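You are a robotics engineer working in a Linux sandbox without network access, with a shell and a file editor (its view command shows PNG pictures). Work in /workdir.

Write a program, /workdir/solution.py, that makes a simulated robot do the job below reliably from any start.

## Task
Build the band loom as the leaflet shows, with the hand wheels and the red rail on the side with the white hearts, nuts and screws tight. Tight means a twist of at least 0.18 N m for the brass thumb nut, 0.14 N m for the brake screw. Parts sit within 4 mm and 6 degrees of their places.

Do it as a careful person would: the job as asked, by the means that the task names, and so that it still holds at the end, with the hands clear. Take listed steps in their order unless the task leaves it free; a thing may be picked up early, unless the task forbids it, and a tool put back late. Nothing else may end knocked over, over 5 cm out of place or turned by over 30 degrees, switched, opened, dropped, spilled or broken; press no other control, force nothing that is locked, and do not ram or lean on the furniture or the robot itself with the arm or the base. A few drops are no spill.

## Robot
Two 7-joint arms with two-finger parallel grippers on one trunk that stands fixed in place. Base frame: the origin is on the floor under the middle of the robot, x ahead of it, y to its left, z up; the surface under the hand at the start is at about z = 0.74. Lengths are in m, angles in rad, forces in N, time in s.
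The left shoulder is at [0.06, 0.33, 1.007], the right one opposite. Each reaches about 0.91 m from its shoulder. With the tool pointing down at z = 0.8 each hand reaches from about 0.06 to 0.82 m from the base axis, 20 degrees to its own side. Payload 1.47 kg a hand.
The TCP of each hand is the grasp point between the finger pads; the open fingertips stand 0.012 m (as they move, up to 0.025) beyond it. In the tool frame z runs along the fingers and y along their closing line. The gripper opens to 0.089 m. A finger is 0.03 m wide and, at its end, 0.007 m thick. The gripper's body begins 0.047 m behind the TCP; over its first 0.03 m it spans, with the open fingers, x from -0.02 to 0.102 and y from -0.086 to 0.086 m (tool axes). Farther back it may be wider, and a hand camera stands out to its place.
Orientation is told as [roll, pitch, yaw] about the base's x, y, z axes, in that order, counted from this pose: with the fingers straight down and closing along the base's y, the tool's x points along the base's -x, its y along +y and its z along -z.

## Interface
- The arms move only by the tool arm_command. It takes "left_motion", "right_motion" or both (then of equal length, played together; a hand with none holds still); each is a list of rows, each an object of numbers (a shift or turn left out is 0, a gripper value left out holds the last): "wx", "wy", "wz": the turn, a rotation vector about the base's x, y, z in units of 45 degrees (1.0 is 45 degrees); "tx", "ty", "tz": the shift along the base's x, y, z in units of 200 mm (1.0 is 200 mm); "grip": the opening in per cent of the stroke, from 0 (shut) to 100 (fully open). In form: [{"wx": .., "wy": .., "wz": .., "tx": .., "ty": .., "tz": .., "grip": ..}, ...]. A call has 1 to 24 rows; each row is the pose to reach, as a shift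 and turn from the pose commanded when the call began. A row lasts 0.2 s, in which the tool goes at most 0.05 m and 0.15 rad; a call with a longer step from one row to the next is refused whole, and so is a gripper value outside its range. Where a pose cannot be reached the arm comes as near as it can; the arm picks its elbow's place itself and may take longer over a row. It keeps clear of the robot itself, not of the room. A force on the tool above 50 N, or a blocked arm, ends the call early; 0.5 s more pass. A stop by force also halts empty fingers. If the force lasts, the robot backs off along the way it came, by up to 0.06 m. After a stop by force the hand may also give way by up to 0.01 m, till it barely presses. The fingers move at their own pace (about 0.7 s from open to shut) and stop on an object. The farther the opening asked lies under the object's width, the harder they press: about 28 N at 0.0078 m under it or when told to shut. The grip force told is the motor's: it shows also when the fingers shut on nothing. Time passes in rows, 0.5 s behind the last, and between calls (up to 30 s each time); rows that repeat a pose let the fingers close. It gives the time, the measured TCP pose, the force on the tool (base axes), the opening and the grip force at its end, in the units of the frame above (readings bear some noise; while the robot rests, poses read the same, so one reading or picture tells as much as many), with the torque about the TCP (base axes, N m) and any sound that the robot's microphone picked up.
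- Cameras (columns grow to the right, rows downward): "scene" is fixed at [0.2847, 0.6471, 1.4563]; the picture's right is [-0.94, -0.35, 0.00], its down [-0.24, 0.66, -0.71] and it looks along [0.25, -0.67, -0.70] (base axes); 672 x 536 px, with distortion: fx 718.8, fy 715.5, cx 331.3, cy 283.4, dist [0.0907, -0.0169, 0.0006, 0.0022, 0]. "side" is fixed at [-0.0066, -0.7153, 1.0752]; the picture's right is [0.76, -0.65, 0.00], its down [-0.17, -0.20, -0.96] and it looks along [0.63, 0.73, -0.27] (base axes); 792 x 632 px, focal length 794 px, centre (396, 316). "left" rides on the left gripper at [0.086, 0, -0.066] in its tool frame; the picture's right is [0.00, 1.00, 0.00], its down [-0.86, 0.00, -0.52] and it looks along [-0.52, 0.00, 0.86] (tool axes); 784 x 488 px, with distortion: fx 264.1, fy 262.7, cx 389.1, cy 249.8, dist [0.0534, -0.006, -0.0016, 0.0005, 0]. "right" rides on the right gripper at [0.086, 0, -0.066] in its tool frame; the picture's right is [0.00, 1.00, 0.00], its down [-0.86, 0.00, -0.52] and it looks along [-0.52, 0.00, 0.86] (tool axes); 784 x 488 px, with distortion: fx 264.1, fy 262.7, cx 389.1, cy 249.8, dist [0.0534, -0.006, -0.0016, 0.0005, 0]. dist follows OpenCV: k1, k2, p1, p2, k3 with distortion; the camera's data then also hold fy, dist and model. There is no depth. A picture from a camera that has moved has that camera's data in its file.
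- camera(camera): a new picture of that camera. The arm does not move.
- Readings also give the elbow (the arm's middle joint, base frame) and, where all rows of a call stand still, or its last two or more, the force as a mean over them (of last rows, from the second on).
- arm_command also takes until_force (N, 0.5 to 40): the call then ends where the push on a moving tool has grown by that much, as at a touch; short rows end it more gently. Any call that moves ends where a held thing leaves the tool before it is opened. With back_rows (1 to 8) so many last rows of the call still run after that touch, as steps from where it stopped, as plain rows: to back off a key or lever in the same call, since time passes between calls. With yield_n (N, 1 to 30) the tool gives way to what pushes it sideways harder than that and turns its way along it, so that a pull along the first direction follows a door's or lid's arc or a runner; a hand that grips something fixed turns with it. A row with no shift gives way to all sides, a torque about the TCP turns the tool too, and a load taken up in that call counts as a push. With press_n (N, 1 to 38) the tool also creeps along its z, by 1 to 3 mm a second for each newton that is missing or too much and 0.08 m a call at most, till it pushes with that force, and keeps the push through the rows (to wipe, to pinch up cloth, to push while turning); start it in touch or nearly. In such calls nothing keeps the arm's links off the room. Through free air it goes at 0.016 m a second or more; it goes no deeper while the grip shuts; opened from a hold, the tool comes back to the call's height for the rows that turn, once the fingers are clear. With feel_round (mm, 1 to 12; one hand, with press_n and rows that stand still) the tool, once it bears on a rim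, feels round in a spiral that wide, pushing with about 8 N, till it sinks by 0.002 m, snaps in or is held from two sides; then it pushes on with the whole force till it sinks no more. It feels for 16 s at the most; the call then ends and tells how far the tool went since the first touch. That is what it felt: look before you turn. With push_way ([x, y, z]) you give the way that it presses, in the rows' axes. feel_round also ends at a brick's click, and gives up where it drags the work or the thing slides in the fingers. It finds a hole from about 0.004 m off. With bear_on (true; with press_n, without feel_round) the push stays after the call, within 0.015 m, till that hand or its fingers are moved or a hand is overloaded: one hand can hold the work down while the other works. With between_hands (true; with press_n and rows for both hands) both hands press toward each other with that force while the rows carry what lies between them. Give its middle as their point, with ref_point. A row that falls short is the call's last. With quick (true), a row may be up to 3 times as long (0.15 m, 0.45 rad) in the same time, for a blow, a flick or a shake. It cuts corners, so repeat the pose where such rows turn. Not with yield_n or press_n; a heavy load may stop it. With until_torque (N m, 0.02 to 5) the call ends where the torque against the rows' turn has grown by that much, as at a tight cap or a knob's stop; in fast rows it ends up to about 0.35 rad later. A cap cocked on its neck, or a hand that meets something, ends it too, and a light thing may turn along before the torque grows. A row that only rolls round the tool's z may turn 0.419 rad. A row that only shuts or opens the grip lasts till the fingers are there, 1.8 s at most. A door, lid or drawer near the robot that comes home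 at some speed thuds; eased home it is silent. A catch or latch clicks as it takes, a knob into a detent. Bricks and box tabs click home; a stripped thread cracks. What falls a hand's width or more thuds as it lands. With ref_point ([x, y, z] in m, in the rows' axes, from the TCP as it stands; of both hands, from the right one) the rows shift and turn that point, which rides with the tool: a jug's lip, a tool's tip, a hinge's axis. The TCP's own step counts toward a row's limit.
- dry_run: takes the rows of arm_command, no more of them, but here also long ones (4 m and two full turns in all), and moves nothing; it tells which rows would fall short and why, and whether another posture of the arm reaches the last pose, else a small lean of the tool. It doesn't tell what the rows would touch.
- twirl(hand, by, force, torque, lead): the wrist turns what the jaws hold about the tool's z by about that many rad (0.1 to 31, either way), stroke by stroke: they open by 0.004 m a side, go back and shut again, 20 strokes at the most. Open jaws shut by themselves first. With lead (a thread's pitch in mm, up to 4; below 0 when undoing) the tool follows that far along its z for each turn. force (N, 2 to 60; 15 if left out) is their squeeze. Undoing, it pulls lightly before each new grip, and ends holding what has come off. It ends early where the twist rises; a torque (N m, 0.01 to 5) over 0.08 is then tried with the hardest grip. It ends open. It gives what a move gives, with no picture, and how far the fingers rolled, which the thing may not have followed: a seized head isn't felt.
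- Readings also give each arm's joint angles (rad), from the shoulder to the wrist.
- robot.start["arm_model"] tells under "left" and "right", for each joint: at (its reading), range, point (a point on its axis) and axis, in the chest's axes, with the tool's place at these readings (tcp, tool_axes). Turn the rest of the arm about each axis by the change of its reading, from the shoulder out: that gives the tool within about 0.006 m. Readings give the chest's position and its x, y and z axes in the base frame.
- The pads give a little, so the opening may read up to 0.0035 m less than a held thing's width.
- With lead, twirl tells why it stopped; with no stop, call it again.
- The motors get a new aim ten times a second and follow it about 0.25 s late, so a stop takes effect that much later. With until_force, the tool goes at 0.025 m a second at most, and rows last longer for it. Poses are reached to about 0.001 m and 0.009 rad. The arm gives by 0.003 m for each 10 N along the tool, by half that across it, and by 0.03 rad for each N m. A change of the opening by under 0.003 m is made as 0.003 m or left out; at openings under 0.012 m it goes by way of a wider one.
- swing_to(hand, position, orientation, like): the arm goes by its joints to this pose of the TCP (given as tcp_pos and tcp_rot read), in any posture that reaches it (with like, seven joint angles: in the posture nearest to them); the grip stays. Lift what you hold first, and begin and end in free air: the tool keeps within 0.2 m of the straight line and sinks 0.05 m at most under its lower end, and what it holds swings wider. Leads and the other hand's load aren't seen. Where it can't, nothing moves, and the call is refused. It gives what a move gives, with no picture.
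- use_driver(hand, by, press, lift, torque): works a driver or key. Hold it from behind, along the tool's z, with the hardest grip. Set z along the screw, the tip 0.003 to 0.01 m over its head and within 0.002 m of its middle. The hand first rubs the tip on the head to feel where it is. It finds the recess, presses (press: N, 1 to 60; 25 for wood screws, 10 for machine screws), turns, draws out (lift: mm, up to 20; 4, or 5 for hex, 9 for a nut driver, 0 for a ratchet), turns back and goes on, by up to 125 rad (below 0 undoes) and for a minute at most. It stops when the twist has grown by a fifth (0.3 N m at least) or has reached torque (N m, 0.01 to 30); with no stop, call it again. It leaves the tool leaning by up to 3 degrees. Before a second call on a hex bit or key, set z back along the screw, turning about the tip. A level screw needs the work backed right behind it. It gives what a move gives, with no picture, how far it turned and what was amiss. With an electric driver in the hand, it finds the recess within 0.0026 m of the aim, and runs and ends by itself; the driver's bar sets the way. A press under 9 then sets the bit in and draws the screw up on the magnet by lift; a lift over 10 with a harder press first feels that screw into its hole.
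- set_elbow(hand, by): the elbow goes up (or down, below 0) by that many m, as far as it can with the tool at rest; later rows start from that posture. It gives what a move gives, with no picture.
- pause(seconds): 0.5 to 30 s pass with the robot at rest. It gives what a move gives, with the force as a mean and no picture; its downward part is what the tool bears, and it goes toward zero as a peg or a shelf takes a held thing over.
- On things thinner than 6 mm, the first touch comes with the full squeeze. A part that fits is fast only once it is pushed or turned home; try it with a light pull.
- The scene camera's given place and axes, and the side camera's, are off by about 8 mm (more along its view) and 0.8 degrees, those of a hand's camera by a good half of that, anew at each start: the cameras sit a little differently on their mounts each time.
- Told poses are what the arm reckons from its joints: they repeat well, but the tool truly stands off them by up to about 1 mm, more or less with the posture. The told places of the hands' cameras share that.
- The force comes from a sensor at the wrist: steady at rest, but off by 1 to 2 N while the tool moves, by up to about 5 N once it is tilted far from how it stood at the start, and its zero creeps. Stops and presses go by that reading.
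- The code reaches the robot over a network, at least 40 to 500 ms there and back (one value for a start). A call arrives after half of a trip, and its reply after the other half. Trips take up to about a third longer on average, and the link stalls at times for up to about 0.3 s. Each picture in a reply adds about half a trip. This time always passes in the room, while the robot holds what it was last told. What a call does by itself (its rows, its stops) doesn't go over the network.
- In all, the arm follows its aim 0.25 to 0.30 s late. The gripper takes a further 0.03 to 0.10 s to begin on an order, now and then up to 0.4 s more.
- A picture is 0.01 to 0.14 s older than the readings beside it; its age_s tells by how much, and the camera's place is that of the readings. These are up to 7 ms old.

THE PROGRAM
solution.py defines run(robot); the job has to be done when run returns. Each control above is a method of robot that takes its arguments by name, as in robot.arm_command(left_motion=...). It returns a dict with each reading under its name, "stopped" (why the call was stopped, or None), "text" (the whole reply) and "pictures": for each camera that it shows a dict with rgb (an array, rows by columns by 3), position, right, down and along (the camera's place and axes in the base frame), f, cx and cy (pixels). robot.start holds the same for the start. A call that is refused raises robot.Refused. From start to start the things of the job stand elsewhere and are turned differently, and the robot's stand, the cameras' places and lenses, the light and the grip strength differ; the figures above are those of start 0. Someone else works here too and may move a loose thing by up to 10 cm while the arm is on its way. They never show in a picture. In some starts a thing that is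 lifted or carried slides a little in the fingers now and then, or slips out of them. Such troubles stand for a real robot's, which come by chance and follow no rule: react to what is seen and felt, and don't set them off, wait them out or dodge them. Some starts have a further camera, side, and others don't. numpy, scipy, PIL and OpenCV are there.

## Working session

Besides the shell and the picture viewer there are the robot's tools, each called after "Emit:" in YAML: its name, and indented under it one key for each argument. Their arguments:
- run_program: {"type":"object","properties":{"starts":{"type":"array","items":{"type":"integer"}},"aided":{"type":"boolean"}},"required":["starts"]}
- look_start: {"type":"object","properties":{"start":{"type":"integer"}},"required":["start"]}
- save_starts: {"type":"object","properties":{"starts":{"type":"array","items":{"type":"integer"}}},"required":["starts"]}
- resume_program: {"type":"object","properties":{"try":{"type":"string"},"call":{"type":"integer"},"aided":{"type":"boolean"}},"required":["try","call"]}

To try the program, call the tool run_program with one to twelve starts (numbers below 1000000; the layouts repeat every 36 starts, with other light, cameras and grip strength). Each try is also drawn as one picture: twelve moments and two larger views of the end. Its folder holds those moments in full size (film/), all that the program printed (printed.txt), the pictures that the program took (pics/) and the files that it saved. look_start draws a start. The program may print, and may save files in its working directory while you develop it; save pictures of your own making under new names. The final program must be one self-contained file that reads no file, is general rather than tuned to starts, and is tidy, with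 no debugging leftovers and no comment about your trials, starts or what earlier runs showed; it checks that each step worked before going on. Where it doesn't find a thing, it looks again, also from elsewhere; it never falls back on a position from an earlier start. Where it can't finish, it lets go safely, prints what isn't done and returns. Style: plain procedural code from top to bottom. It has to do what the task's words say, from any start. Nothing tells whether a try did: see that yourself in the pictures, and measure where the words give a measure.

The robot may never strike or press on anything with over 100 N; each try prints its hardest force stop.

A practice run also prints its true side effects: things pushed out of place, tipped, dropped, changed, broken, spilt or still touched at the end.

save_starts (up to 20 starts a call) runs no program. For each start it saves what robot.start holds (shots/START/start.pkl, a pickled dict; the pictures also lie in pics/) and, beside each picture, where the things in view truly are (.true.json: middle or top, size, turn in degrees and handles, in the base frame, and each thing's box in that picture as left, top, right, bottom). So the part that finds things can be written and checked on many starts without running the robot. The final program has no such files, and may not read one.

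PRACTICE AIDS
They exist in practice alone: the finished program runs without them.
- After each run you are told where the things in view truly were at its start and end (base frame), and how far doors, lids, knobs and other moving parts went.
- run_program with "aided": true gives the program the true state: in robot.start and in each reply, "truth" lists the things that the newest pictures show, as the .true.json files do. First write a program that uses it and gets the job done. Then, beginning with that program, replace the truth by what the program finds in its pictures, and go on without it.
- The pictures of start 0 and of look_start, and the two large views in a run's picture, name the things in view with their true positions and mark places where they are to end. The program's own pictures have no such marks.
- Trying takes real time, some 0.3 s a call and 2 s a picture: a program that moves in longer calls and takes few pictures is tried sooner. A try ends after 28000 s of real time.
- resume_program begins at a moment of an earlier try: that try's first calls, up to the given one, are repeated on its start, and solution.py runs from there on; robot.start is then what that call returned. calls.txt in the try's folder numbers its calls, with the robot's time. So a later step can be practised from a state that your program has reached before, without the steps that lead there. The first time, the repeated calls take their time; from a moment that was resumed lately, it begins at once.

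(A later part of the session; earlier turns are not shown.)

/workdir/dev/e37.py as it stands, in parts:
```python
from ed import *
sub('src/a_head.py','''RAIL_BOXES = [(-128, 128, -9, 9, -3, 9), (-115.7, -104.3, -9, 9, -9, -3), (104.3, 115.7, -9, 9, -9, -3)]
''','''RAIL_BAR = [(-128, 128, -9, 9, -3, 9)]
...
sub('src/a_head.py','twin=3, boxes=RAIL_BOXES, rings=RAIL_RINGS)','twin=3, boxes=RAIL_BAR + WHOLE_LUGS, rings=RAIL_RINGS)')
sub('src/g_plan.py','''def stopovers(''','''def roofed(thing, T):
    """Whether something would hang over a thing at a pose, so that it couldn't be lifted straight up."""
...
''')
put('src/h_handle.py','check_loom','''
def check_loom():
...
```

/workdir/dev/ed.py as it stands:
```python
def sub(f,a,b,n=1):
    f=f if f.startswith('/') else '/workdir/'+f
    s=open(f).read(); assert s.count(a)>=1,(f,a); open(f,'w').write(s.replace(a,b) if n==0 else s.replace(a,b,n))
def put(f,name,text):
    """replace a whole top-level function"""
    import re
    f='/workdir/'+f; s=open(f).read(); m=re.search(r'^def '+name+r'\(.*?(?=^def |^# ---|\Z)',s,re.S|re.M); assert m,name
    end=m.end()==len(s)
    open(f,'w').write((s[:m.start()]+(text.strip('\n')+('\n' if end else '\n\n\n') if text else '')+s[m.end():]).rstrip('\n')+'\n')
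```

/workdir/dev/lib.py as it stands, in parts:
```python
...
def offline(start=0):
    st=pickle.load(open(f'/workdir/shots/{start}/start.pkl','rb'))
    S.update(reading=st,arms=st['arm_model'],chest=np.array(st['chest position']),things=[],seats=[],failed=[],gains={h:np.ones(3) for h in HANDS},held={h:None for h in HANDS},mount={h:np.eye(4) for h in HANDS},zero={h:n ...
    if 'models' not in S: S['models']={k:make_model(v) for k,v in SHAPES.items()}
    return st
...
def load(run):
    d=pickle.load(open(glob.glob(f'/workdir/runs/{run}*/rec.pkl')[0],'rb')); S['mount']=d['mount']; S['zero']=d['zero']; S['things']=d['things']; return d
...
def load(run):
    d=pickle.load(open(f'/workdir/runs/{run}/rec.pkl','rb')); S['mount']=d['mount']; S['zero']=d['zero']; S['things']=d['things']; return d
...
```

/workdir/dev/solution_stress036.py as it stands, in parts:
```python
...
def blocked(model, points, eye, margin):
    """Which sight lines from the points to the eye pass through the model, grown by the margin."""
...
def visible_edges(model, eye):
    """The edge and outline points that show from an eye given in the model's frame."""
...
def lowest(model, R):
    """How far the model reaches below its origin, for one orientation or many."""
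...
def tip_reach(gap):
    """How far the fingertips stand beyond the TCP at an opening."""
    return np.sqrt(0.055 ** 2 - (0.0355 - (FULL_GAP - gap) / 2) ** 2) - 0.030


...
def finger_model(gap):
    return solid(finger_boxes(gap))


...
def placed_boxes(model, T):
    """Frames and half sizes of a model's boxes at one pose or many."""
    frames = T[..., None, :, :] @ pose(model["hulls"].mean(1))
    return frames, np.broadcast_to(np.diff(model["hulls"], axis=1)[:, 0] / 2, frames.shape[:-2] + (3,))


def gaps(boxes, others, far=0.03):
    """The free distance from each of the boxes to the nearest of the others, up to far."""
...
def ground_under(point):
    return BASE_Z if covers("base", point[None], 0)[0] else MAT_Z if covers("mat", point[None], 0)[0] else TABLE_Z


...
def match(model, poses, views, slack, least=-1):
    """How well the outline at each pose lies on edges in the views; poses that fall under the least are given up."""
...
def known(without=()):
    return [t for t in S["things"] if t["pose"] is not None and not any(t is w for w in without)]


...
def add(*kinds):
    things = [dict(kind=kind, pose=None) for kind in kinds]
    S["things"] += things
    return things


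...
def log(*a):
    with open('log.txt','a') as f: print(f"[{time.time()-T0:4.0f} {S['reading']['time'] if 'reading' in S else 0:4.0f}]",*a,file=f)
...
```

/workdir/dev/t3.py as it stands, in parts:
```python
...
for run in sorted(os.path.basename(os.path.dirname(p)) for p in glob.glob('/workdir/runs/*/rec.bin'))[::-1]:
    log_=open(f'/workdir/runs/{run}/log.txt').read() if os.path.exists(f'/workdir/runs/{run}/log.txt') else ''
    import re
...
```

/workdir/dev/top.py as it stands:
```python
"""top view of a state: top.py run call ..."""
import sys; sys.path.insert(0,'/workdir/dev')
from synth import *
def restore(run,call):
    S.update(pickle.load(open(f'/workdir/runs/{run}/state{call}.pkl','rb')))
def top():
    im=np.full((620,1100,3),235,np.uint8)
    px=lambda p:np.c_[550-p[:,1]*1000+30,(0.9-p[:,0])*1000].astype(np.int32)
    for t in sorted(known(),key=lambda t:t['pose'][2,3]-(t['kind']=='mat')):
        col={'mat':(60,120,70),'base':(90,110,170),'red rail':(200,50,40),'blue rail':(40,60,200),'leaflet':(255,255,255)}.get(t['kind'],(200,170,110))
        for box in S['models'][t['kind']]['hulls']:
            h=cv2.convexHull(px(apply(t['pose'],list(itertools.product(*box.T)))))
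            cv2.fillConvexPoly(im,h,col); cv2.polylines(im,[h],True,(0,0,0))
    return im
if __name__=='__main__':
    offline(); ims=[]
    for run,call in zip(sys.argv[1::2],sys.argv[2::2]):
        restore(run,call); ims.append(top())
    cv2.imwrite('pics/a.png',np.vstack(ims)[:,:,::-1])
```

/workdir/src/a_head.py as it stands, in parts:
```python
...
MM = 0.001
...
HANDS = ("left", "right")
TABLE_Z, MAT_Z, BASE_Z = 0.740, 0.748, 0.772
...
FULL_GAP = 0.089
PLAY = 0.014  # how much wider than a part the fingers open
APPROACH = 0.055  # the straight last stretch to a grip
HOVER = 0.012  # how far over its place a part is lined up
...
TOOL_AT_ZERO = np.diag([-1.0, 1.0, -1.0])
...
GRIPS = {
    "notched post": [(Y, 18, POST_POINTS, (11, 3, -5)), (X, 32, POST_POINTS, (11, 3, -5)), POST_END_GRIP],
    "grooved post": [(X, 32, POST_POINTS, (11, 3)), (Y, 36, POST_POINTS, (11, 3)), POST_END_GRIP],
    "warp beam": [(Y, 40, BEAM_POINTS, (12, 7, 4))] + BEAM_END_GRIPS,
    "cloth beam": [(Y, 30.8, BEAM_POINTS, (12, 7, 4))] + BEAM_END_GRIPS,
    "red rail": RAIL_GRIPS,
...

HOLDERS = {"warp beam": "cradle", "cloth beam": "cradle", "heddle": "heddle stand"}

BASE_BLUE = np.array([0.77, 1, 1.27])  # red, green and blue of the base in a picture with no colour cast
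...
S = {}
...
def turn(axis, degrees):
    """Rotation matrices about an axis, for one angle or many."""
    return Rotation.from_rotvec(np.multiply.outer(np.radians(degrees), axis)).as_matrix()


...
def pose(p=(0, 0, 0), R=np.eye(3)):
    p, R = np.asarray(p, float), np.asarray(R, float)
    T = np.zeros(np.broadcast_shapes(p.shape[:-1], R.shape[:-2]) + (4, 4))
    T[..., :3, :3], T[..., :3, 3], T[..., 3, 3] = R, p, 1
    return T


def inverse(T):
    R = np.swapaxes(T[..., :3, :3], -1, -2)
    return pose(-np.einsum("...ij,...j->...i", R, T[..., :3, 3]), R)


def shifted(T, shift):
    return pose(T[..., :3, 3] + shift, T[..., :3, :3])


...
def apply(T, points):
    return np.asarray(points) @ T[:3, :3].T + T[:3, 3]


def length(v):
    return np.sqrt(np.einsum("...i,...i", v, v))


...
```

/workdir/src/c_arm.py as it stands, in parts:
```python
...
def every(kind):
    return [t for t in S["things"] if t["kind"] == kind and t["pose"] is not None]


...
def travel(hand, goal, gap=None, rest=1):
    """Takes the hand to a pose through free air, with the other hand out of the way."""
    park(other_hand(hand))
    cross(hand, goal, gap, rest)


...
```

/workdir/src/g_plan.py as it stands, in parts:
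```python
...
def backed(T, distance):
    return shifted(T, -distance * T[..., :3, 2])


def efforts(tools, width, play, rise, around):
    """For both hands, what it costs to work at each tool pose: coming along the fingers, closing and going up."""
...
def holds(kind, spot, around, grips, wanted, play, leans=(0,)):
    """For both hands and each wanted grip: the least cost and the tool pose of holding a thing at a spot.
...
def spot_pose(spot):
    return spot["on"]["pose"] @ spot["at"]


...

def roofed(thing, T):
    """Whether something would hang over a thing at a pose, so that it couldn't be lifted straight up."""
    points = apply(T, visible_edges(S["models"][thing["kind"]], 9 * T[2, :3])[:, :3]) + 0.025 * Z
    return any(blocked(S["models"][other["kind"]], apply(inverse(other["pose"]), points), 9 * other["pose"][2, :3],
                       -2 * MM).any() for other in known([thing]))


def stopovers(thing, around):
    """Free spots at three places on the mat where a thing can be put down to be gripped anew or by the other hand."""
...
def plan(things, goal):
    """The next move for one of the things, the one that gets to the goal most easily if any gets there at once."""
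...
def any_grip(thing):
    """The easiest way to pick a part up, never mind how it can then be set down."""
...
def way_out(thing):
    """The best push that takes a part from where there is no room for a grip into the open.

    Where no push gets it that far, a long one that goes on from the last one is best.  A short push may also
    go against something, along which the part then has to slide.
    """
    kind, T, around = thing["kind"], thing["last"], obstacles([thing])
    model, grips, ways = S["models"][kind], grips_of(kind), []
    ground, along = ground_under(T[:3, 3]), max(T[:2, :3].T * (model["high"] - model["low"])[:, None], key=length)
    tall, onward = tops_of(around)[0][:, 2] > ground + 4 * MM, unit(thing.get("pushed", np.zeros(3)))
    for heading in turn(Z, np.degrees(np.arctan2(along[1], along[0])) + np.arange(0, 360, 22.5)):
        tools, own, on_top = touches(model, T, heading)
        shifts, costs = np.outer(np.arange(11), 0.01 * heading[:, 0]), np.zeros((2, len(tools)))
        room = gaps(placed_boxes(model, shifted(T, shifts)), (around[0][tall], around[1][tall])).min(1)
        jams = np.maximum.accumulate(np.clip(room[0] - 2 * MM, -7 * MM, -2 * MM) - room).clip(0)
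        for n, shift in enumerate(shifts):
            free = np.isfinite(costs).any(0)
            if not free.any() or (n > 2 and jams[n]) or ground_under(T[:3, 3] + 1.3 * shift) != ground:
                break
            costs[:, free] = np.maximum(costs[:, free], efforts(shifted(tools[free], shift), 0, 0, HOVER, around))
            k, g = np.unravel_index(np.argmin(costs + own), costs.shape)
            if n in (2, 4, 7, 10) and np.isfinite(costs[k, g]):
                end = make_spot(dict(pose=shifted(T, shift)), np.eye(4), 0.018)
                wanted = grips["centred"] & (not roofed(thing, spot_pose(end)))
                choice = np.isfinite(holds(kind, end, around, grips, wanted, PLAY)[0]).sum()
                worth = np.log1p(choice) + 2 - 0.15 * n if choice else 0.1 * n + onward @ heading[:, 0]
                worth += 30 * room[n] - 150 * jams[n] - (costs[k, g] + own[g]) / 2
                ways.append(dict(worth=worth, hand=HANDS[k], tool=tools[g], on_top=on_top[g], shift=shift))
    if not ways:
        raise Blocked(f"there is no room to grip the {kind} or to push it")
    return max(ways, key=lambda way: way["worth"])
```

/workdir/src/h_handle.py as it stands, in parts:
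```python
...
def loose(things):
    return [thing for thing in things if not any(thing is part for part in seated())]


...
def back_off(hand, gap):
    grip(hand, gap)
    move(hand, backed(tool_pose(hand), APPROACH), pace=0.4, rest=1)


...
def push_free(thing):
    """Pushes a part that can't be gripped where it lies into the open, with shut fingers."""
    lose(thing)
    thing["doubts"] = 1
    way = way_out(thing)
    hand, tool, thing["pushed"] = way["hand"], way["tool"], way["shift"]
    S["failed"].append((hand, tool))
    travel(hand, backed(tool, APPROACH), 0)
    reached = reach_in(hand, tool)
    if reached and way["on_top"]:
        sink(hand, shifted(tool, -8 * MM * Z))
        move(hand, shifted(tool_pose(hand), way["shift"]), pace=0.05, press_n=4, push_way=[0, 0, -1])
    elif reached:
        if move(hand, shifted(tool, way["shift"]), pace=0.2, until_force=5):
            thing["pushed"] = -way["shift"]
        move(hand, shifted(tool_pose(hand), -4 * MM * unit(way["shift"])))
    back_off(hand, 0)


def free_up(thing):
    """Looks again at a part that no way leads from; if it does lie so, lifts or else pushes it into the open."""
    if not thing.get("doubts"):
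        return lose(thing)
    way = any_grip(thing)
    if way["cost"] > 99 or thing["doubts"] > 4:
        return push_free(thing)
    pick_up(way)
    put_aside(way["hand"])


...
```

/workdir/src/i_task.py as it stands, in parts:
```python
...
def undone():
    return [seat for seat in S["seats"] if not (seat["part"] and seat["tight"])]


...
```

```bash
cd /workdir/dev; cat > t5.py <<'E'
"""what roofs the flagged things, and what came of them"""
from top import *
import os,re
offline(); M=S['models']
rows=[l.split() for f in ('/tmp/a1.txt','/tmp/a2.txt') for l in open(f) if 'state' in l and not re.match('01[26]',l)]
seen=set()
for r in rows:
    run,st=r[0],r[1]; call=int(re.findall(r'\d+',st)[0])
    S.update(pickle.load(open(f'/workdir/runs/{run}/{st}','rb'))); S['models']=M; [q.setdefault('part',None) for q in S['seats']]
    for t in loose(known()):
        if t['kind'] in GRIPS and roofed(t,t['pose']):
            T=t['pose']; key=(run,t['kind'],tuple((T[:2,3]*60).round()))
            if key in seen: continue
            seen.add(key)
            P=apply(T,visible_edges(M[t['kind']],9*T[2,:3])[:,:3])+0.025*Z
            by=[(o['kind'],int(h.sum()),len(h)) for o in known([t]) for h in [blocked(M[o['kind']],apply(inverse(o['pose']),P),9*o['pose'][2,:3],-2*MM)] if h.any()]
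            L=open(f'/workdir/runs/{run}/log.txt').read().split('\n'); k=[i for i,l in enumerate(L) if f'checkpoint {call} ' in l]
            nxt=[re.sub(r'^\[.*?\] ','',l)[:48] for l in L[k[0]:k[0]+60] if re.search('PLAN|TROUBLE|placed|pick ',l)][:3] if k else []
            print(run,call,t['kind'],(apply(inverse(every('base')[0]['pose']),T[:3,3])*1000).round(),by,nxt)
E
OMP_NUM_THREADS=1 python3 t5.py | cut -c1-280
```

```text
018_start120 62 notched post [259. -23. -24.] [('leaflet', 102, 180)] ['PLAN notched post left 1.5 final', 'pick notched post 0.81 [ 0.1 -0.  -0.  -0.   0.1', 'placed 0.8 [-0.2 -0.1  0.   0.  -0.  -0.6]']
020_start167 459 washer [ 284. -311.  -20.] [('leaflet', 1, 63)] ['TROUBLE no way to grip the washer was found', 'TROUBLE no way to grip the washer was found', 'TROUBLE no way to grip the washer was found']
020_start177 714 notched post [ 70. -88.  16.] [('notched post', 2, 170)] ['PLAN notched post left 4.9 stop', 'pick notched post 0.75 [-0.4 -0.6  0.  -0.  -0.1', 'placed 0.42 [ -0.3   0.1   0.   -0.    0.1 -12.8']
020_start177 1490 washer [-68.  22.  10.] [('red rail', 63, 63), ('grooved post', 16, 63), ('nut', 5, 63)] ['TROUBLE no way to grip the washer was found', 'TROUBLE the washer was not found']
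020_start177 2453 washer [-88.  14.  11.] [('nut', 13, 62)] ['PLAN washer right 4.9 final', 'pick washer 0.01 [-0.4 -0.8  0.   0.4  1.2  1. ]', 'TROUBLE the washer does not show where it was']
021_start185 630 heddle [ 209. -174.  -29.] [('leaflet', 33, 180)] ['TROUBLE no way to grip the heddle was found']
033_start4012 555 screw [-53. -94.  13.] [('cloth beam', 16, 110), ('red rail', 22, 110), ('screw', 1, 110)] ['TROUBLE no way to grip the screw was found', 'TROUBLE there is no room to grip the screw or to', 'TROUBLE there is no room to grip the screw or to']
036_start4040 161 blue rail [131.  -1. -15.] [('notched post', 7, 184)] ['PLAN notched post right 5.0 stop', 'pick notched post 0.82 [-0.1  0.4 -0.  -0.  -0.1', 'placed 0.82 [ 0.1  0.5  0.   0.  -0.1 -3.9]']
036_start4046 389 blue rail [-80.  -3.   8.] [('warp beam', 3, 150), ('cloth beam', 5, 150), ('red rail', 19, 150), ('notched post', 2, 150), ('notched post', 1, 150)] ['TROUBLE no way to grip the blue rail was found', 'TROUBLE no way to grip the blue rail was found', 'TROUBLE no
036_start4046 413 blue rail [-81.  -6.   8.] [('warp beam', 3, 149), ('cloth beam', 6, 149), ('red rail', 17, 149), ('notched post', 5, 149), ('notched post', 5, 149)] ['TROUBLE no way to grip the blue rail was found', 'TROUBLE no way to grip the blue rail was found', 'TROUBLE no
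036_start4046 438 blue rail [-80.  29.   9.] [('warp beam', 1, 218), ('cloth beam', 6, 218), ('red rail', 13, 218)] ['TROUBLE no way to grip the blue rail was found', 'TROUBLE no way to grip the blue rail was found', 'TROUBLE no way to grip the blue rail was found']
036_start4046 610 blue rail [-80.  29.  11.] [('warp beam', 1, 218), ('cloth beam', 4, 218), ('red rail', 13, 218)] ['TROUBLE no way to grip the blue rail was found', 'TROUBLE no way to grip the blue rail was found', 'TROUBLE no way to grip the blue rail was found']
036_start4052 210 grooved post [212. 170. -14.] [('leaflet', 10, 222)] ['PLAN grooved post left 6.7 stop', 'pick grooved post 0.62 [ 0.3  0.1 -0.  -0.2 -0.2', 'placed 0.86 [ 0.9 -0.2 -0.  -0.   0.  -8. ]']
036_start4058 541 nut [-61.  53.   7.] [('red rail', 35, 74)] ['TROUBLE no way to grip the nut was found', 'PLAN nut right 2.3 final', 'pick nut 0.56 [ 0.3 -1.3  0.   0.  -0.   0. ] [5']
036_start4058 765 screw [-78.  64.  -5.] [('red rail', 32, 61)] ['PLAN screw right 5.1 stop', 'pick screw 0.51 [ 0.8 -0.6 -0.  -0.  -0.  12. ] ', 'placed 0.57 [ 0.1 -0.  -0.  -0.   0.   5.3]']
036_start4058 895 screw [-80.  61.  -5.] [('red rail', 28, 60)] ['TROUBLE no way to grip the screw was found', 'TROUBLE no way to grip the screw was found', 'PLAN screw right 10.3 stop']
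036_start4058 931 screw [-66.  56.  16.] [('red rail', 44, 84)] ['PLAN screw right 10.3 stop', 'pick screw 0.91 [ 0.4 -0.7  0.   0.  -0.   0. ] ', 'placed 0.72 [ 0.9 -0.6  0.   0.1  0.1  0. ]']
036_start4058 1344 heddle [ -3. -67.  46.] [('cloth beam', 2, 130)] ['PLAN heddle right 1.9 final', 'pick heddle 0.36 [ 0.4  0.  -0.   0.  -0.   4.5]', 'TROUBLE the heddle does not show where it was']
036_start4064 214 blue rail [132.   2. -15.] [('grooved post', 2, 184)] ['PLAN grooved post left 8.3 stop', 'pick grooved post 0.83 [-0.6 -0.3 -0.5 -1.  -8.4', 'placed 0.56 [ 0.   0.3 -0.  -0.8  0.   0.5]']
036_start4064 525 nut [69. 69. 11.] [('blue rail', 37, 67)] ['PLAN nut right 12.0 stop', 'pick nut 0.58 [ 1.8  0.2  0.  -0.  -0.   0. ] [5', 'placed 0.55 [ 0.1 -0.3  0.  -0.   0.1  0. ]']
036_start4064 1135 heddle [11.  7. 34.] [('nut', 2, 122)] ['TROUBLE no way to grip the heddle was found', 'TROUBLE no way to grip the heddle was found']
033_start4000 360 nut [  43. -104.   13.] [('cloth beam', 74, 95)] ['TROUBLE no way to grip the nut was found', 'TROUBLE no way to grip the nut was found']
033_start4000 389 nut [-83.  -1.  13.] [('red rail', 16, 130), ('grooved post', 16, 130), ('washer', 30, 130)] ['TROUBLE no way to grip the nut was found', 'PLAN nut right 5.1 stop', 'pick nut 0.19 [ 1.7 -0.6 -0.  -0.   0.  -1.9] [4']
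033_start4000 583 nut [ 309. -278.  -18.] [('leaflet', 1, 93)] ['PLAN nut right 7.0 stop', 'pick nut 0.04 [-0.6  0.5  0.3  0.2  0.  -0.2] [7', 'TROUBLE the nut does not show where it was']
033_start4009 775 washer [ 290. -212.  -19.] [('leaflet', 4, 63)] ['TROUBLE no way to grip the washer was found']
033_start4015 585 blue rail [ 30. -66.  10.] [('red rail', 9, 184)] ['PLAN blue rail left 3.3 final', 'pick blue rail 0.52 [ 0.2  0.1 -0.   0.   0.   4', 'TROUBLE the blue rail was not gripped as planned']
033_start4021 574 washer [ 392. -287.  -20.] [('leaflet', 18, 86)] ['TROUBLE no way to grip the washer was found']
033_start4021 803 nut [-23.  86.  13.] [('warp beam', 19, 130)] ['PLAN nut right 1.5 final', 'pick nut 0.77 [-0.  -0.3  0.  -0.1  0.  -0. ] [4', 'placed 0.7 [ 0.5 -0.6  0.  -0.   0.1  0. ]']
033_start4021 1138 heddle [ 204. -269.  -27.] [('leaflet', 19, 180)] ['TROUBLE no way to grip the heddle was found', 'TROUBLE no way to grip the heddle was found']
033_start4027 248 heddle [  50. -385.   23.] [('grooved post', 8, 130)] ['PLAN grooved post right 5.3 stop', 'pick grooved post 0.15 [-0.6 -2.6  0.2  4.6 -1.1', 'TROUBLE the grooved post does not show where it ']
033_start4027 248 grooved post [  33. -386.    6.] [('heddle', 2, 120)] ['PLAN grooved post right 5.3 stop', 'pick grooved post 0.15 [-0.6 -2.6  0.2  4.6 -1.1', 'TROUBLE the grooved post does not show where it ']
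033_start4027 327 grooved post [  30. -387.   -1.] [('heddle', 3, 125)] ['PLAN grooved post right 6.3 stop', 'pick grooved post 0.33 [ 0.3 -2.2  0.6 11.3  9. ', 'TROUBLE the grooved post does not show where it ']
036_start4037 573 screw [-40.  82.  13.] [('warp beam', 23, 110)] ['PLAN screw right 5.7 stop', 'pick screw 0.44 [-0.5  0.9 -0.  -0.   0.   6.6] ', 'TROUBLE the screw slipped out of the fingers']
036_start4043 500 nut [-59.  59.   7.] [('red rail', 31, 74)] ['TROUBLE no way to grip the nut was found', 'TROUBLE there is no room to grip the nut or to p', 'TROUBLE there is no room to grip the nut or to p']
036_start4049 631 screw [248. -13. -17.] [('leaflet', 4, 90)] ['TROUBLE no way to grip the screw was found']
036_start4067 329 nut [  -7. -104.   13.] [('cloth beam', 76, 92)] ['PLAN nut left 1.5 final', 'pick nut 0.7 [-0.5  0.2  0.   0.  -0.1 -0. ] [53', 'TROUBLE the nut slipped out of the fingers']
```

```bash
cd /workdir/dev; cat > e38.py <<'E'
from ed import *
put('src/g_plan.py','roofed','''
def roofed(thing, T):
    """Whether something would hang over a thing at a pose, so that it couldn't be lifted straight up."""
    points = apply(T, visible_edges(S["models"][thing["kind"]], 9 * T[2, :3])[:, :3]) + 0.025 * Z
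    under = [blocked(S["models"][other["kind"]], apply(inverse(other["pose"]), points), 9 * other["pose"][2, :3],
                     -2 * MM) for other in known([thing]) if other["kind"] != "leaflet"]
    return np.sum(under) > 4
''')
E
python3 e38.py; cat wo.py; cat resume.py
```

```text
import sys; sys.path.insert(0,'/workdir/dev')
from top import *
offline()
for run,call in zip(sys.argv[1::2],sys.argv[2::2]):
    restore(run,call)
    kind=call[:-1].rstrip('0123456789_').replace('_',' ') if run=='drops' else undone()[0]['kind']
    seat=[q for q in S['seats'] if q['kind']==kind and not q['part']][0]; thing=loose(every(kind))[0]
    out=['==',call,(inverse(every('base')[0]['pose'])@thing['pose'])[:3,3].round(3),thing['pose'][2,:3].round(1)]
    for _ in range(4):
        way=plan([thing],seat)
        if way['cost']<99: out+=['OK',show(way)[:16]]; break
        if any_grip(thing)['cost']<99: out+=['LIFT']; break
        thing["last"]=thing["pose"]; t=time.time()
        try: w=way_out(thing)
        except Trouble as e: out+=['STUCK']; break
        out+=['|',w['hand'][0],'top' if w['on_top'] else 'side %d'%np.degrees(np.arccos(-w['tool'][2,2])),(w['shift'][:2]*1000).round(),round(w['worth'],1),f'{time.time()-t:.0f}s']
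        thing['pushed']=w['shift']; thing['pose']=shifted(thing['pose'],w['shift'])
    print(*out,flush=True)

# practice harness: go on from a saved state
import glob
def resumed(robot):
    t=robot.start['time']
    for f in glob.glob('/workdir/runs/03[3-9]_start*/state*.pkl'):
        n=int(f.split('state')[-1][:-4])
        if (f.split('/')[-2],n) in CASES and abs(pickle.load(open(f,'rb'))['reading']['time']-t)<5:
            restore(robot,f); break
    S.setdefault('gains',dict.fromkeys(HANDS,np.ones(3))); S['failed']=[]
    for seat in S['seats']: seat['mishaps']=0
    for t in S['things']: t['doubts']=0
    try: build()
    except Trouble as e: print('gave up',e)
    clear_hands(); print('undone',[s['kind'] for s in undone()],S['reading']['time'])
CASES=[('033_start4024',654),('033_start4018',825),('033_start4012',891),('033_start4000',1054)]
def run(robot): guarded(resumed if robot.start['time']>5 else _run,robot)
```

```bash
cd /workdir/dev; cat > wo2.py <<'E'
import sys; sys.path.insert(0,'/workdir/dev')
from top import *
offline(); M=S['models']
for run,call in zip(sys.argv[1::2],sys.argv[2::2]):
    restore(run,call); S['models']=M; S['failed']=[]
    kind=undone()[0]['kind']; seat=undone()[0]
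    B=every('base')[0]['pose']
    thing=min(loose(every(kind)),key=lambda t:length(t['pose'][:2,3]-B[:2,3]))
    out=['==',run,call,kind,(inverse(B)@thing['pose'])[:3,3].round(3),thing['pose'][2,:3].round(1)]
    thing.pop('pushed',None)
    for _ in range(4):
        way=plan([thing],seat)
        if way['cost']<99: out+=['OK']; break
        if any_grip(thing)['cost']<99: out+=['LIFT']; break
        thing["last"]=thing["pose"]; t=time.time()
        try: w=way_out(thing)
        except Trouble as e: out+=['STUCK']; break
        out+=['|',w['hand'][0],'top' if w['on_top'] else 'side %d'%np.degrees(np.arccos(-w['tool'][2,2])),(w['shift']@B[:3,:3]*1000)[:2].round(),round(w['worth'],1),f'{time.time()-t:.0f}s']
        thing['pushed']=w['shift']; thing['pose']=shifted(thing['pose'],w['shift'])
    print(*out,flush=True)
E
(OMP_NUM_THREADS=1 timeout 550 python3 wo2.py 036_start4058 554 036_start4064 604 036_start4043 500 > /tmp/a1.txt 2>&1 & OMP_NUM_THREADS=1 timeout 550 python3 wo2.py 036_start4037 573 033_start4021 803 033_start4012 555 > /tmp/a2.txt 2>&1; wait); cat /tmp/a1.txt /tmp/a2.txt; grep -n "TROUBLE\|found again\|FELL\|FAILED" ../runs/036_start4043/log.txt | grep -i "nut" | cut -c1-150 | head -40
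```

```text
== 036_start4058 554 nut [-0.062  0.054  0.006] [0. 0. 1.] STUCK
== 036_start4064 604 nut [0.073 0.071 0.007] [-0.  0.  1.] STUCK
== 036_start4043 500 nut [-0.059  0.059  0.007] [-0. -0.  1.] STUCK
== 036_start4037 573 screw [-0.04   0.082  0.013] [ 1. -0. -0.] STUCK
== 033_start4021 803 nut [-0.023  0.086  0.013] [ 1. -0.  0.] STUCK
== 033_start4012 555 screw [-0.053 -0.094  0.013] [ 1. -0. -0.] STUCK
503:[1764  717] TROUBLE the nut slipped out of the fingers
518:[1786  736] found again nut [473.9, 99.2, 778.5] yaw 9.7 tilt 0.0 0.64 True loose
530:[1835  766] TROUBLE no way to grip the nut was found
548:[1871  799] found again nut [470.7, 85.1, 778.6] yaw -9.8 tilt 3.7 0.6 False loose
550:[1874  799] TROUBLE no way to grip the nut was found
566:[1906  828] found again nut [470.4, 84.7, 778.3] yaw -10.0 tilt 0.0 0.64 True loose
577:[1946  853] TROUBLE no way to grip the nut was found
593:[1978  878] found again nut [469.4, 86.8, 779.0] yaw 0.4 tilt 0.0 0.61 True loose
605:[2053  913] TROUBLE no way to grip the nut was found
621:[2081  937] found again nut [468.9, 87.8, 779.1] yaw 9.7 tilt 0.0 0.62 True loose
631:[2145  964] TROUBLE no way to grip the nut was found
647:[2174  987] found again nut [469.5, 87.4, 778.3] yaw 1.6 tilt 0.0 0.64 True loose
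657:[2240 1015] TROUBLE no way to grip the nut was found
673:[2268 1039] found again nut [468.4, 87.9, 779.1] yaw 1.3 tilt 0.0 0.64 True loose
683:[2303 1063] TROUBLE no way to grip the nut was found
698:[2328 1082] found again nut [450.9, 87.9, 779.0] yaw 7.2 tilt 0.0 0.65 False loose
700:[2336 1082] TROUBLE no way to grip the nut was found
717:[2371 1114] found again nut [449.6, 87.5, 778.5] yaw -2.1 tilt 0.0 0.57 True loose
719:[2380 1114] TROUBLE there is no room to grip the nut or to push it
734:[2411 1140] found again nut [449.7, 87.3, 778.5] yaw -0.2 tilt 0.0 0.62 True loose
736:[2421 1140] TROUBLE there is no room to grip the nut or to push it
751:[2451 1166] found again nut [450.0, 87.2, 779.0] yaw -0.9 tilt 0.0 0.58 True loose
753:[2461 1166] TROUBLE there is no room to grip the nut or to push it
768:[2492 1192] found again nut [449.9, 87.4, 778.4] yaw 2.7 tilt 0.0 0.58 True loose
770:[2499 1192] TROUBLE there is no room to grip the nut or to push it
785:[2528 1219] found again nut [450.2, 87.4, 778.2] yaw 0.9 tilt 0.0 0.57 True loose
787:[2533 1219] TROUBLE there is no room to grip the nut or to push it
802:[2563 1244] found again nut [450.0, 87.2, 778.6] yaw -2.1 tilt 0.0 0.58 True loose
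804:[2579 1244] TROUBLE there is no room to grip the nut or to push it
819:[2608 1271] found again nut [449.8, 87.3, 778.6] yaw -2.3 tilt 0.0 0.59 True loose
821:[2620 1271] TROUBLE there is no room to grip the nut or to push it
836:[2650 1297] found again nut [450.1, 87.5, 778.3] yaw -2.2 tilt 0.0 0.62 True loose
838:[2669 1297] TROUBLE there is no room to grip the nut or to push it
853:[2698 1323] found again nut [449.8, 87.6, 778.4] yaw -1.1 tilt 0.0 0.58 True loose
855:[2707 1323] TROUBLE there is no room to grip the nut or to push it
870:[2736 1349] found again nut [449.6, 87.2, 779.0] yaw -0.4 tilt 0.0 0.6 True loose
872:[2753 1349] TROUBLE there is no room to grip the nut or to push it
887:[2784 1374] found again nut [449.8, 87.5, 778.6] yaw -2.1 tilt 0.0 0.62 True loose
889:[2795 1374] TROUBLE there is no room to grip the nut or to push it
904:[2823 1400] found again nut [449.7, 87.2, 778.9] yaw -6.0 tilt 0.0 0.6 True loose
```

```bash
cd /workdir; sed -n 628,641p runs/036_start4058/log.txt | cut -c1-220; sed -n 683,695p runs/036_start4058/log.txt | cut -c1-220; grep -n "press_n" runs/03[3-6]_*/log.txt | cut -c1-200 | head -40; ls runs/drops | head -50 | tr '\n' ' '
```

```text
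[1965 1040] found again nut [573.7, 130.6, 778.1] yaw 2.3 tilt 0.0 0.61 True loose
[1965 1040] === checkpoint 433 nut 298MB cpu 186
[1988 1053] #434 arm_c l n=20  p=[579.9, 101.1, 910.7] r=[3, -4, 168] F=[-0.1, 0.2, -0.3] gap=0.0 q357=[-0.1, 0.1, 0.1] 
[1993 1058] #435 arm_c l n=21  p=[589.1, 103.7, 911.6] r=[23, -2, 31] F=[-0.3, 0.1, 0.0] gap=0.0 q357=[0.2, -0.4, -2.0] 
[1994 1059] #436 arm_c l n=4  p=[589.8, 105.5, 861.2] r=[25, 0, 25] F=[-0.3, 0.1, -0.3] gap=0.0 q357=[0.2, -0.4, -2.1] 
[1995 1060] #437 arm_c l n=2  p=[587.6, 110.5, 848.7] r=[25, 0, 25] F=[-0.2, 0.1, -0.3] gap=0.0 q357=[0.2, -0.4, -2.1] 
[1998 1064] #438 arm_c l n=16 {'until_force': 4} p=[579.6, 126.2, 811.5] r=[25, 0, 24] F=[0.2, 0.3, -0.3] gap=0.0 q357=[0.2, -0.4, -2.0] 
[2003 1066] #439 arm_c l n=7 {'until_force': 4} p=[580.8, 126.9, 809.6] r=[25, 0, 25] F=[-0.2, 0.1, 0.2] gap=0.0 q357=[0.2, -0.4, -2.1] stopped in row 5 (left hand): touch
[2008 1067] #440 arm_c l n=5 {'until_force': 4} p=[580.4, 125.5, 809.6] r=[25, 0, 25] F=[-0.3, 0.2, 0.1] gap=0.0 q357=[0.2, -0.4, -2.0] stopped in row 3 (left hand): touch
[2025 1072] #441 arm_c l n=18 {'press_n': 4} p=[597.7, 90.6, 795.2] r=[25, 0, 25] F=[-1.7, 3.3, 5.8] gap=0.0 q357=[0.2, -0.4, -2.0] 
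[2033 1073] #442 arm_c l n=1  p=[597.7, 90.6, 795.2] r=[25, 0, 25] F=[-1.6, 3.1, 5.6] gap=0.0 q357=[0.2, -0.4, -2.0] 
[2038 1074] #443 arm_c l n=4  p=[606.4, 67.6, 842.3] r=[25, 0, 25] F=[-0.1, 0.1, -0.4] gap=0.0 q357=[0.2, -0.4, -2.1] 
[2038 1074] TROUBLE no way to grip the nut was found
[2040 1076] #444 arm_c l n=6  p=[642.8, 70.8, 957.2] r=[9, -1, 31] F=[-0.1, 0.2, -0.3] gap=88.9 q357=[0.3, -0.3, -2.1] 
[2159 1156] found again nut [570.3, 132.7, 778.5] yaw 25.6 tilt 0.0 0.63 True loose
[2159 1156] === checkpoint 478 nut 298MB cpu 205
[2178 1168] #479 arm_c l n=20  p=[577.9, 114.5, 886.3] r=[16, -5, 68] F=[0.0, 0.0, -0.4] gap=0.0 q357=[0.4, -0.3, -1.4] 
[2180 1171] #480 arm_c l n=9  p=[588.6, 105.4, 860.4] r=[25, 0, 25] F=[0.1, 0.4, -0.2] gap=0.0 q357=[0.5, -0.5, -2.0] 
[2181 1172] #481 arm_c l n=2  p=[586.3, 110.2, 848.7] r=[25, 0, 26] F=[-0.1, 0.2, -0.4] gap=0.0 q357=[0.5, -0.5, -2.0] 
[2185 1176] #482 arm_c l n=16 {'until_force': 4} p=[579.2, 125.8, 811.6] r=[25, 0, 26] F=[0.0, 0.5, -0.3] gap=0.0 q357=[0.5, -0.6, -1.9] 
[2189 1178] #483 arm_c l n=7 {'until_force': 4} p=[579.2, 124.8, 809.5] r=[25, 0, 26] F=[-0.2, 0.3, 0.1] gap=0.0 q357=[0.5, -0.6, -1.9] stopped in row 5 (left hand): touch
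[2195 1179] #484 arm_c l n=5 {'until_force': 4} p=[579.1, 125.6, 809.4] r=[25, 0, 26] F=[-0.1, 0.1, -0.2] gap=0.0 q357=[0.5, -0.6, -1.9] stopped in row 4 (left hand): touch
[2212 1184] #485 arm_c l n=18 {'press_n': 4} p=[596.0, 90.6, 795.6] r=[25, 0, 25] F=[-1.9, 2.4, 4.5] gap=0.0 q357=[0.4, -0.6, -1.9] 
[2221 1184] #486 arm_c l n=1  p=[596.1, 90.6, 795.5] r=[25, 0, 26] F=[-1.9, 2.3, 4.4] gap=0.0 q357=[0.4, -0.6, -1.9] 
[2226 1186] #487 arm_c l n=4  p=[606.0, 69.4, 843.3] r=[25, 0, 26] F=[0.0, 0.3, -0.2] gap=0.0 q357=[0.4, -0.5, -2.0] 
[2226 1186] TROUBLE no way to grip the nut was found
[2228 1188] #488 arm_c l n=6  p=[643.1, 69.9, 957.3] r=[9, -1, 31] F=[-0.1, 0.3, -0.2] gap=88.9 q357=[0.5, -0.4, -2.0] 
runs/033_start4003/log.txt:212:[1052  385] #148 arm_c l n=20 {'press_n': 4} p=[747.1, 340.3, 768.5] r=[0, 25, -139] F=[1.3, 1.4, 3.2] gap=0.0 q357=[2.0, 1.1, 0.3] 
runs/033_start4003/log.txt:230:[1094  423] #163 arm_c l n=20 {'press_n': 4} p=[747.5, 340.9, 768.6] r=[0, -26, 41] F=[1.0, 1.3, 3.5] gap=0.0 q357=[2.4, 0.4, -2.5] 
runs/033_start4009/log.txt:952:[2846 1900] #782 arm_c r n=14 {'press_n': 4} p=[707.8, -173.7, 768.6] r=[0, -25, 91] F=[-1.1, 2.6, 4.7] gap=0.0 q357=[0.1, 0.4, 1.4] 
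runs/036_start4043/log.txt:527:[1830  764] #363 arm_c r n=9 {'press_n': 4} p=[481.0, 78.0, 809.7] r=[-25, 0, -103] F=[0.6, 1.3, 3.3] gap=0.0 q357=[0.2, 0.2, -0.8] 
runs/036_start4043/log.txt:574:[1944  851] #400 arm_c l n=9 {'press_n': 4} p=[488.3, 58.6, 803.2] r=[25, 0, 12] F=[-0.2, -0.7, -0.2] gap=0.0 q357=[0.4, -0.5, -2.0] 
runs/036_start4043/log.txt:602:[2042  911] #423 arm_c l n=20 {'press_n': 4} p=[496.4, 37.9, 795.5] r=[25, 0, 23] F=[-1.5, 2.8, 5.4] gap=0.0 q357=[0.4, -0.4, -1.8] 
runs/036_start4043/log.txt:628:[2133  962] #444 arm_c l n=18 {'press_n': 4} p=[496.4, 51.8, 795.5] r=[-25, 0, -148] F=[-1.0, 0.8, 2.6] gap=0.0 q357=[0.0, -0.2, 1.3] 
runs/036_start4043/log.txt:654:[2228 1013] #465 arm_c l n=20 {'press_n': 4} p=[496.8, 38.0, 795.4] r=[25, 0, 24] F=[-0.4, 1.1, 3.4] gap=0.0 q357=[0.4, -0.5, -1.8] 
runs/036_start4052/log.txt:748:[2217 1219] #532 arm_c l n=9 {'press_n': 4} p=[732.9, 154.6, 774.2] r=[-1, 25, 137] F=[0.7, 0.8, 3.4] gap=0.0 q357=[0.2, 0.2, -0.7] 
runs/036_start4058/log.txt:637:[2025 1072] #441 arm_c l n=18 {'press_n': 4} p=[597.7, 90.6, 795.2] r=[25, 0, 25] F=[-1.7, 3.3, 5.8] gap=0.0 q357=[0.2, -0.4, -2.0] 
runs/036_start4058/log.txt:664:[2119 1128] #463 arm_c l n=20 {'press_n': 4} p=[595.9, 86.2, 795.4] r=[25, 0, 14] F=[-1.0, 2.7, 4.7] gap=0.0 q357=[0.3, -0.6, -2.1] 
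runs/036_start4058/log.txt:691:[2212 1184] #485 arm_c l n=18 {'press_n': 4} p=[596.0, 90.6, 795.6] r=[25, 0, 25] F=[-1.9, 2.4, 4.5] gap=0.0 q357=[0.4, -0.6, -1.9] 
runs/036_start4058/log.txt:718:[2300 1237] #507 arm_c l n=9 {'press_n': 4} p=[590.4, 109.7, 801.9] r=[25, 0, 23] F=[-0.4, 0.2, -0.6] gap=0.0 q357=[0.5, -0.6, -1.9] 
runs/036_start4064/log.txt:1974:[4205 2445] #1121 arm_c l n=9 {'press_n': 4} p=[444.9, 24.4, 845.6] r=[0, 0, 153] F=[-3.1, 5.0, 8.1] gap=0.0 q357=[0.2, -0.1, 0.3] 
runs/036_start4064/log.txt:2038:[4349 2540] #1155 arm_c r n=9 {'press_n': 4} p=[430.8, 12.3, 839.1] r=[0, 1, -138] F=[0.6, 4.1, 3.7] gap=0.0 q357=[-0.3, 0.1, -0.1] 
stateblue_rail1_10.pkl stateblue_rail1_13.pkl stateblue_rail1_17.pkl stateblue_rail1_20.pkl stateblue_rail1_25.pkl stateblue_rail1_33.pkl stateblue_rail1_38.pkl stateblue_rail1_9.pkl stategrooved_post1_16.pkl stategrooved_post1_3.pkl stateheddle1_11.pkl stateheddle1_17.pkl stateheddle1_25.pkl stateheddle1_26.pkl stateheddle1_27.pkl stateheddle3022_0.pkl statenotched_post1_29.pkl statenut1_19.pkl statenut1_22.pkl statenut1_25.pkl statenut1_29.pkl statenut1_34.pkl statenut1_35.pkl statered_rail1_0.pkl statered_rail1_13.pkl statered_rail1_2.pkl statered_rail1_23.pkl statered_rail1_3.pkl statered_rail1_36.pkl statered_rail1_4.pkl statescrew1_16.pkl statescrew1_20.pkl statescrew1_23.pkl statescrew1_33.pkl statewasher1_0.pkl statewasher1_1.pkl statewasher1_14.pkl statewasher1_15.pkl statewasher1_18.pkl statewasher1_19.pkl statewasher1_29.pkl statewasher1_38.pkl 
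```

```bash
cd /workdir/dev; cat > e39.py <<'E'
from ed import *
put('src/g_plan.py','touches','''
def touches(model, T, heading, gap, side):
    """Poses of the fingers from which to move a part along a heading, their costs, and which are on its top.

    The shut fingers, or the open one on the given side, stand behind it.  The shut ones may also stand on top of it
    if it rolls or lies on something smoother than the mat.
    """
    fingers, middle = finger_model(gap), apply(T, model["body"].mean(0))
    leans = np.concatenate([turn(X, [0, -25, 25]), turn(Y, [25, -25, -45, -62])])[:, None] @ turn(Z, [0, 90, 180, 270])
    R, ground = heading @ leans.reshape(-1, 3, 3) @ TOOL_AT_ZERO, ground_under(middle)
    aims = np.vstack([[*middle[:2], ground], apply(T, model["body"][:10])])
    aims[:, 2] = np.maximum(aims[:, 2] - 6 * MM, ground + 3 * MM)
    tips = R @ [0, side * (gap / 2 + 3.5 * MM), tip_reach(gap)]
    tools = pose(aims[:, None] - tips * [1, 1, 0] + np.outer(lowest(fingers, R), Z), R)
    aside = np.abs((aims - middle) @ heading[:, 1]) / model["radius"]
    options = [(-heading[:, 0], 4 * aside + 20 * (aims[:, 2] - ground) + 0.5 * abs(side))]
    if not gap and (ground != MAT_Z or (model["round"] and abs(T[2, 2]) < 0.7)):
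        options.append((Z, 1 + 30 * length((aims - middle)[:, :2]) + 2 * (ground != TABLE_Z and abs(T[2, 2]) > 0.9)))
    found = [(T, np.inf, False)]
    for way, costs in options:
        steps = shifted(tools, np.arange(0, model["radius"] + 0.03, 2 * MM)[:, None, None, None] * way)
        room = gaps(placed_boxes(fingers, steps), placed_boxes(model, T))
        pushing = room[..., [0, 1, 2, 3] if not side else [0, 2] if side < 0 else [1, 3]]
        touching = (room[1:].min(3) > 1 * MM) & (pushing[:-1].min(3) <= 1 * MM)
        found += [(steps[k + 1, i, j], costs[i], way is Z) for k, i, j in np.argwhere(touching)]
    return map(np.array, zip(*found))
''')
sub('src/g_plan.py','''    for heading in turn(Z, np.degrees(np.arctan2(along[1], along[0])) + np.arange(0, 360, 22.5)):
        tools, own, on_top = touches(model, T, heading)
''','''    headings = turn(Z, np.degrees(np.arctan2(along[1], along[0])) + np.arange(0, 360, 22.5))
    for heading, (gap, side) in itertools.product(headings, FINGERINGS):
        tools, own, on_top = touches(model, T, heading, gap, side)
''')
sub('src/g_plan.py','efforts(shifted(tools[free], shift), 0, 0, HOVER, around))','efforts(shifted(tools[free], shift), gap, 0, HOVER, around))')
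sub('src/g_plan.py','''                wanted = grips["centred"] & (not roofed(thing, spot_pose(end)))
                choice = np.isfinite(holds(kind, end, around, grips, wanted, PLAY)[0]).sum()
''','''                hidden = roofed(thing, spot_pose(end))
                choice = np.isfinite(holds(kind, end, around, grips, grips["centred"] & (not hidden), PLAY)[0]).sum()
''')
sub('src/g_plan.py','''150 * jams[n] - (costs[k, g] + own[g]) / 2
                ways.append(dict(worth=worth, hand=HANDS[k], tool=tools[g], on_top=on_top[g], shift=shift))''','''150 * jams[n] - 2 * hidden - (costs[k, g] + own[g]) / 2
                ways.append(dict(worth=worth, hand=HANDS[k], tool=tools[g], gap=gap, on_top=on_top[g], shift=shift))''')
sub('src/a_head.py','''
HOLDERS =''','''
# The openings for a push, and the side of the finger that pushes where they are open.
FINGERINGS = [(0, 0), (0.06, -1), (0.06, 1), (FULL_GAP, -1), (FULL_GAP, 1)]

HOLDERS =''')
sub('src/h_handle.py','into the open, with shut fingers."""','into the open."""')
sub('src/h_handle.py','''    travel(hand, backed(tool, APPROACH), 0)
''','''    travel(hand, backed(tool, APPROACH), way["gap"])
''')
sub('src/h_handle.py','''    back_off(hand, 0)
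''','''    back_off(hand, way["gap"])
''')
sub('dev/wo2.py',"'|',w['hand'][0],","'|',w['hand'][0],w['gap'],")
E
python3 e39.py; (OMP_NUM_THREADS=1 timeout 550 python3 wo2.py 036_start4058 554 036_start4064 604 036_start4043 500 036_start4058 433 > /tmp/a1.txt 2>&1 & OMP_NUM_THREADS=1 timeout 550 python3 wo2.py 036_start4037 573 033_start4021 803 033_start4012 555 036_start4043 356 > /tmp/a2.txt 2>&1; wait); cat /tmp/a1.txt /tmp/a2.txt; grep checkpoint ../runs/036_start4043/log.txt | grep nut | head -5
```

```text
== 036_start4058 554 nut [-0.062  0.054  0.006] [0. 0. 1.] | r 0.06 side 45 [20. -0.] -0.7 8s | r 0 top [18.  8.] -0.8 8s | l 0 top [ 28. -28.] 2.5 11s OK
== 036_start4064 604 nut [0.073 0.071 0.007] [-0.  0.  1.] STUCK
== 036_start4043 500 nut [-0.059  0.059  0.007] [-0. -0.  1.] | r 0.06 side 45 [20.  3.] -1.1 8s | l 0 top [ 20. -35.] 2.1 9s OK
== 036_start4058 433 nut [-0.036  0.05   0.006] [0. 0. 1.] | l 0 top [ 17. -36.] 2.3 9s OK
== 036_start4037 573 screw [-0.04   0.082  0.013] [ 1. -0. -0.] | l 0.089 side 0 [-19.   7.] -3.1 9s STUCK
== 033_start4021 803 nut [-0.023  0.086  0.013] [ 1. -0.  0.] | l 0.089 side 0 [-20.   4.] -3.0 9s STUCK
== 033_start4012 555 screw [-0.053 -0.094  0.013] [ 1. -0. -0.] STUCK
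Traceback (most recent call last):
  File "/workdir/dev/wo2.py", line 5, in <module>
    restore(run,call); S['models']=M; S['failed']=[]
    ~~~~~~~^^^^^^^^^^
  File "/workdir/dev/top.py", line 5, in restore
    S.update(pickle.load(open(f'/workdir/runs/{run}/state{call}.pkl','rb')))
                         ~~~~^^^^^^^^^^^^^^^^^^^^^^^^^^^^^^^^^^^^^^^^^^^^^
FileNotFoundError: [Errno 2] No such file or directory: '/workdir/runs/036_start4043/state356.pkl'
[1694  666] === checkpoint 318 nut 280MB cpu 174
[1744  700] === checkpoint 334 nut 280MB cpu 177
[1744  700] === checkpoint 334 nut 280MB cpu 177
[1786  736] === checkpoint 355 nut 280MB cpu 180
[1871  799] === checkpoint 380 nut 280MB cpu 189
```

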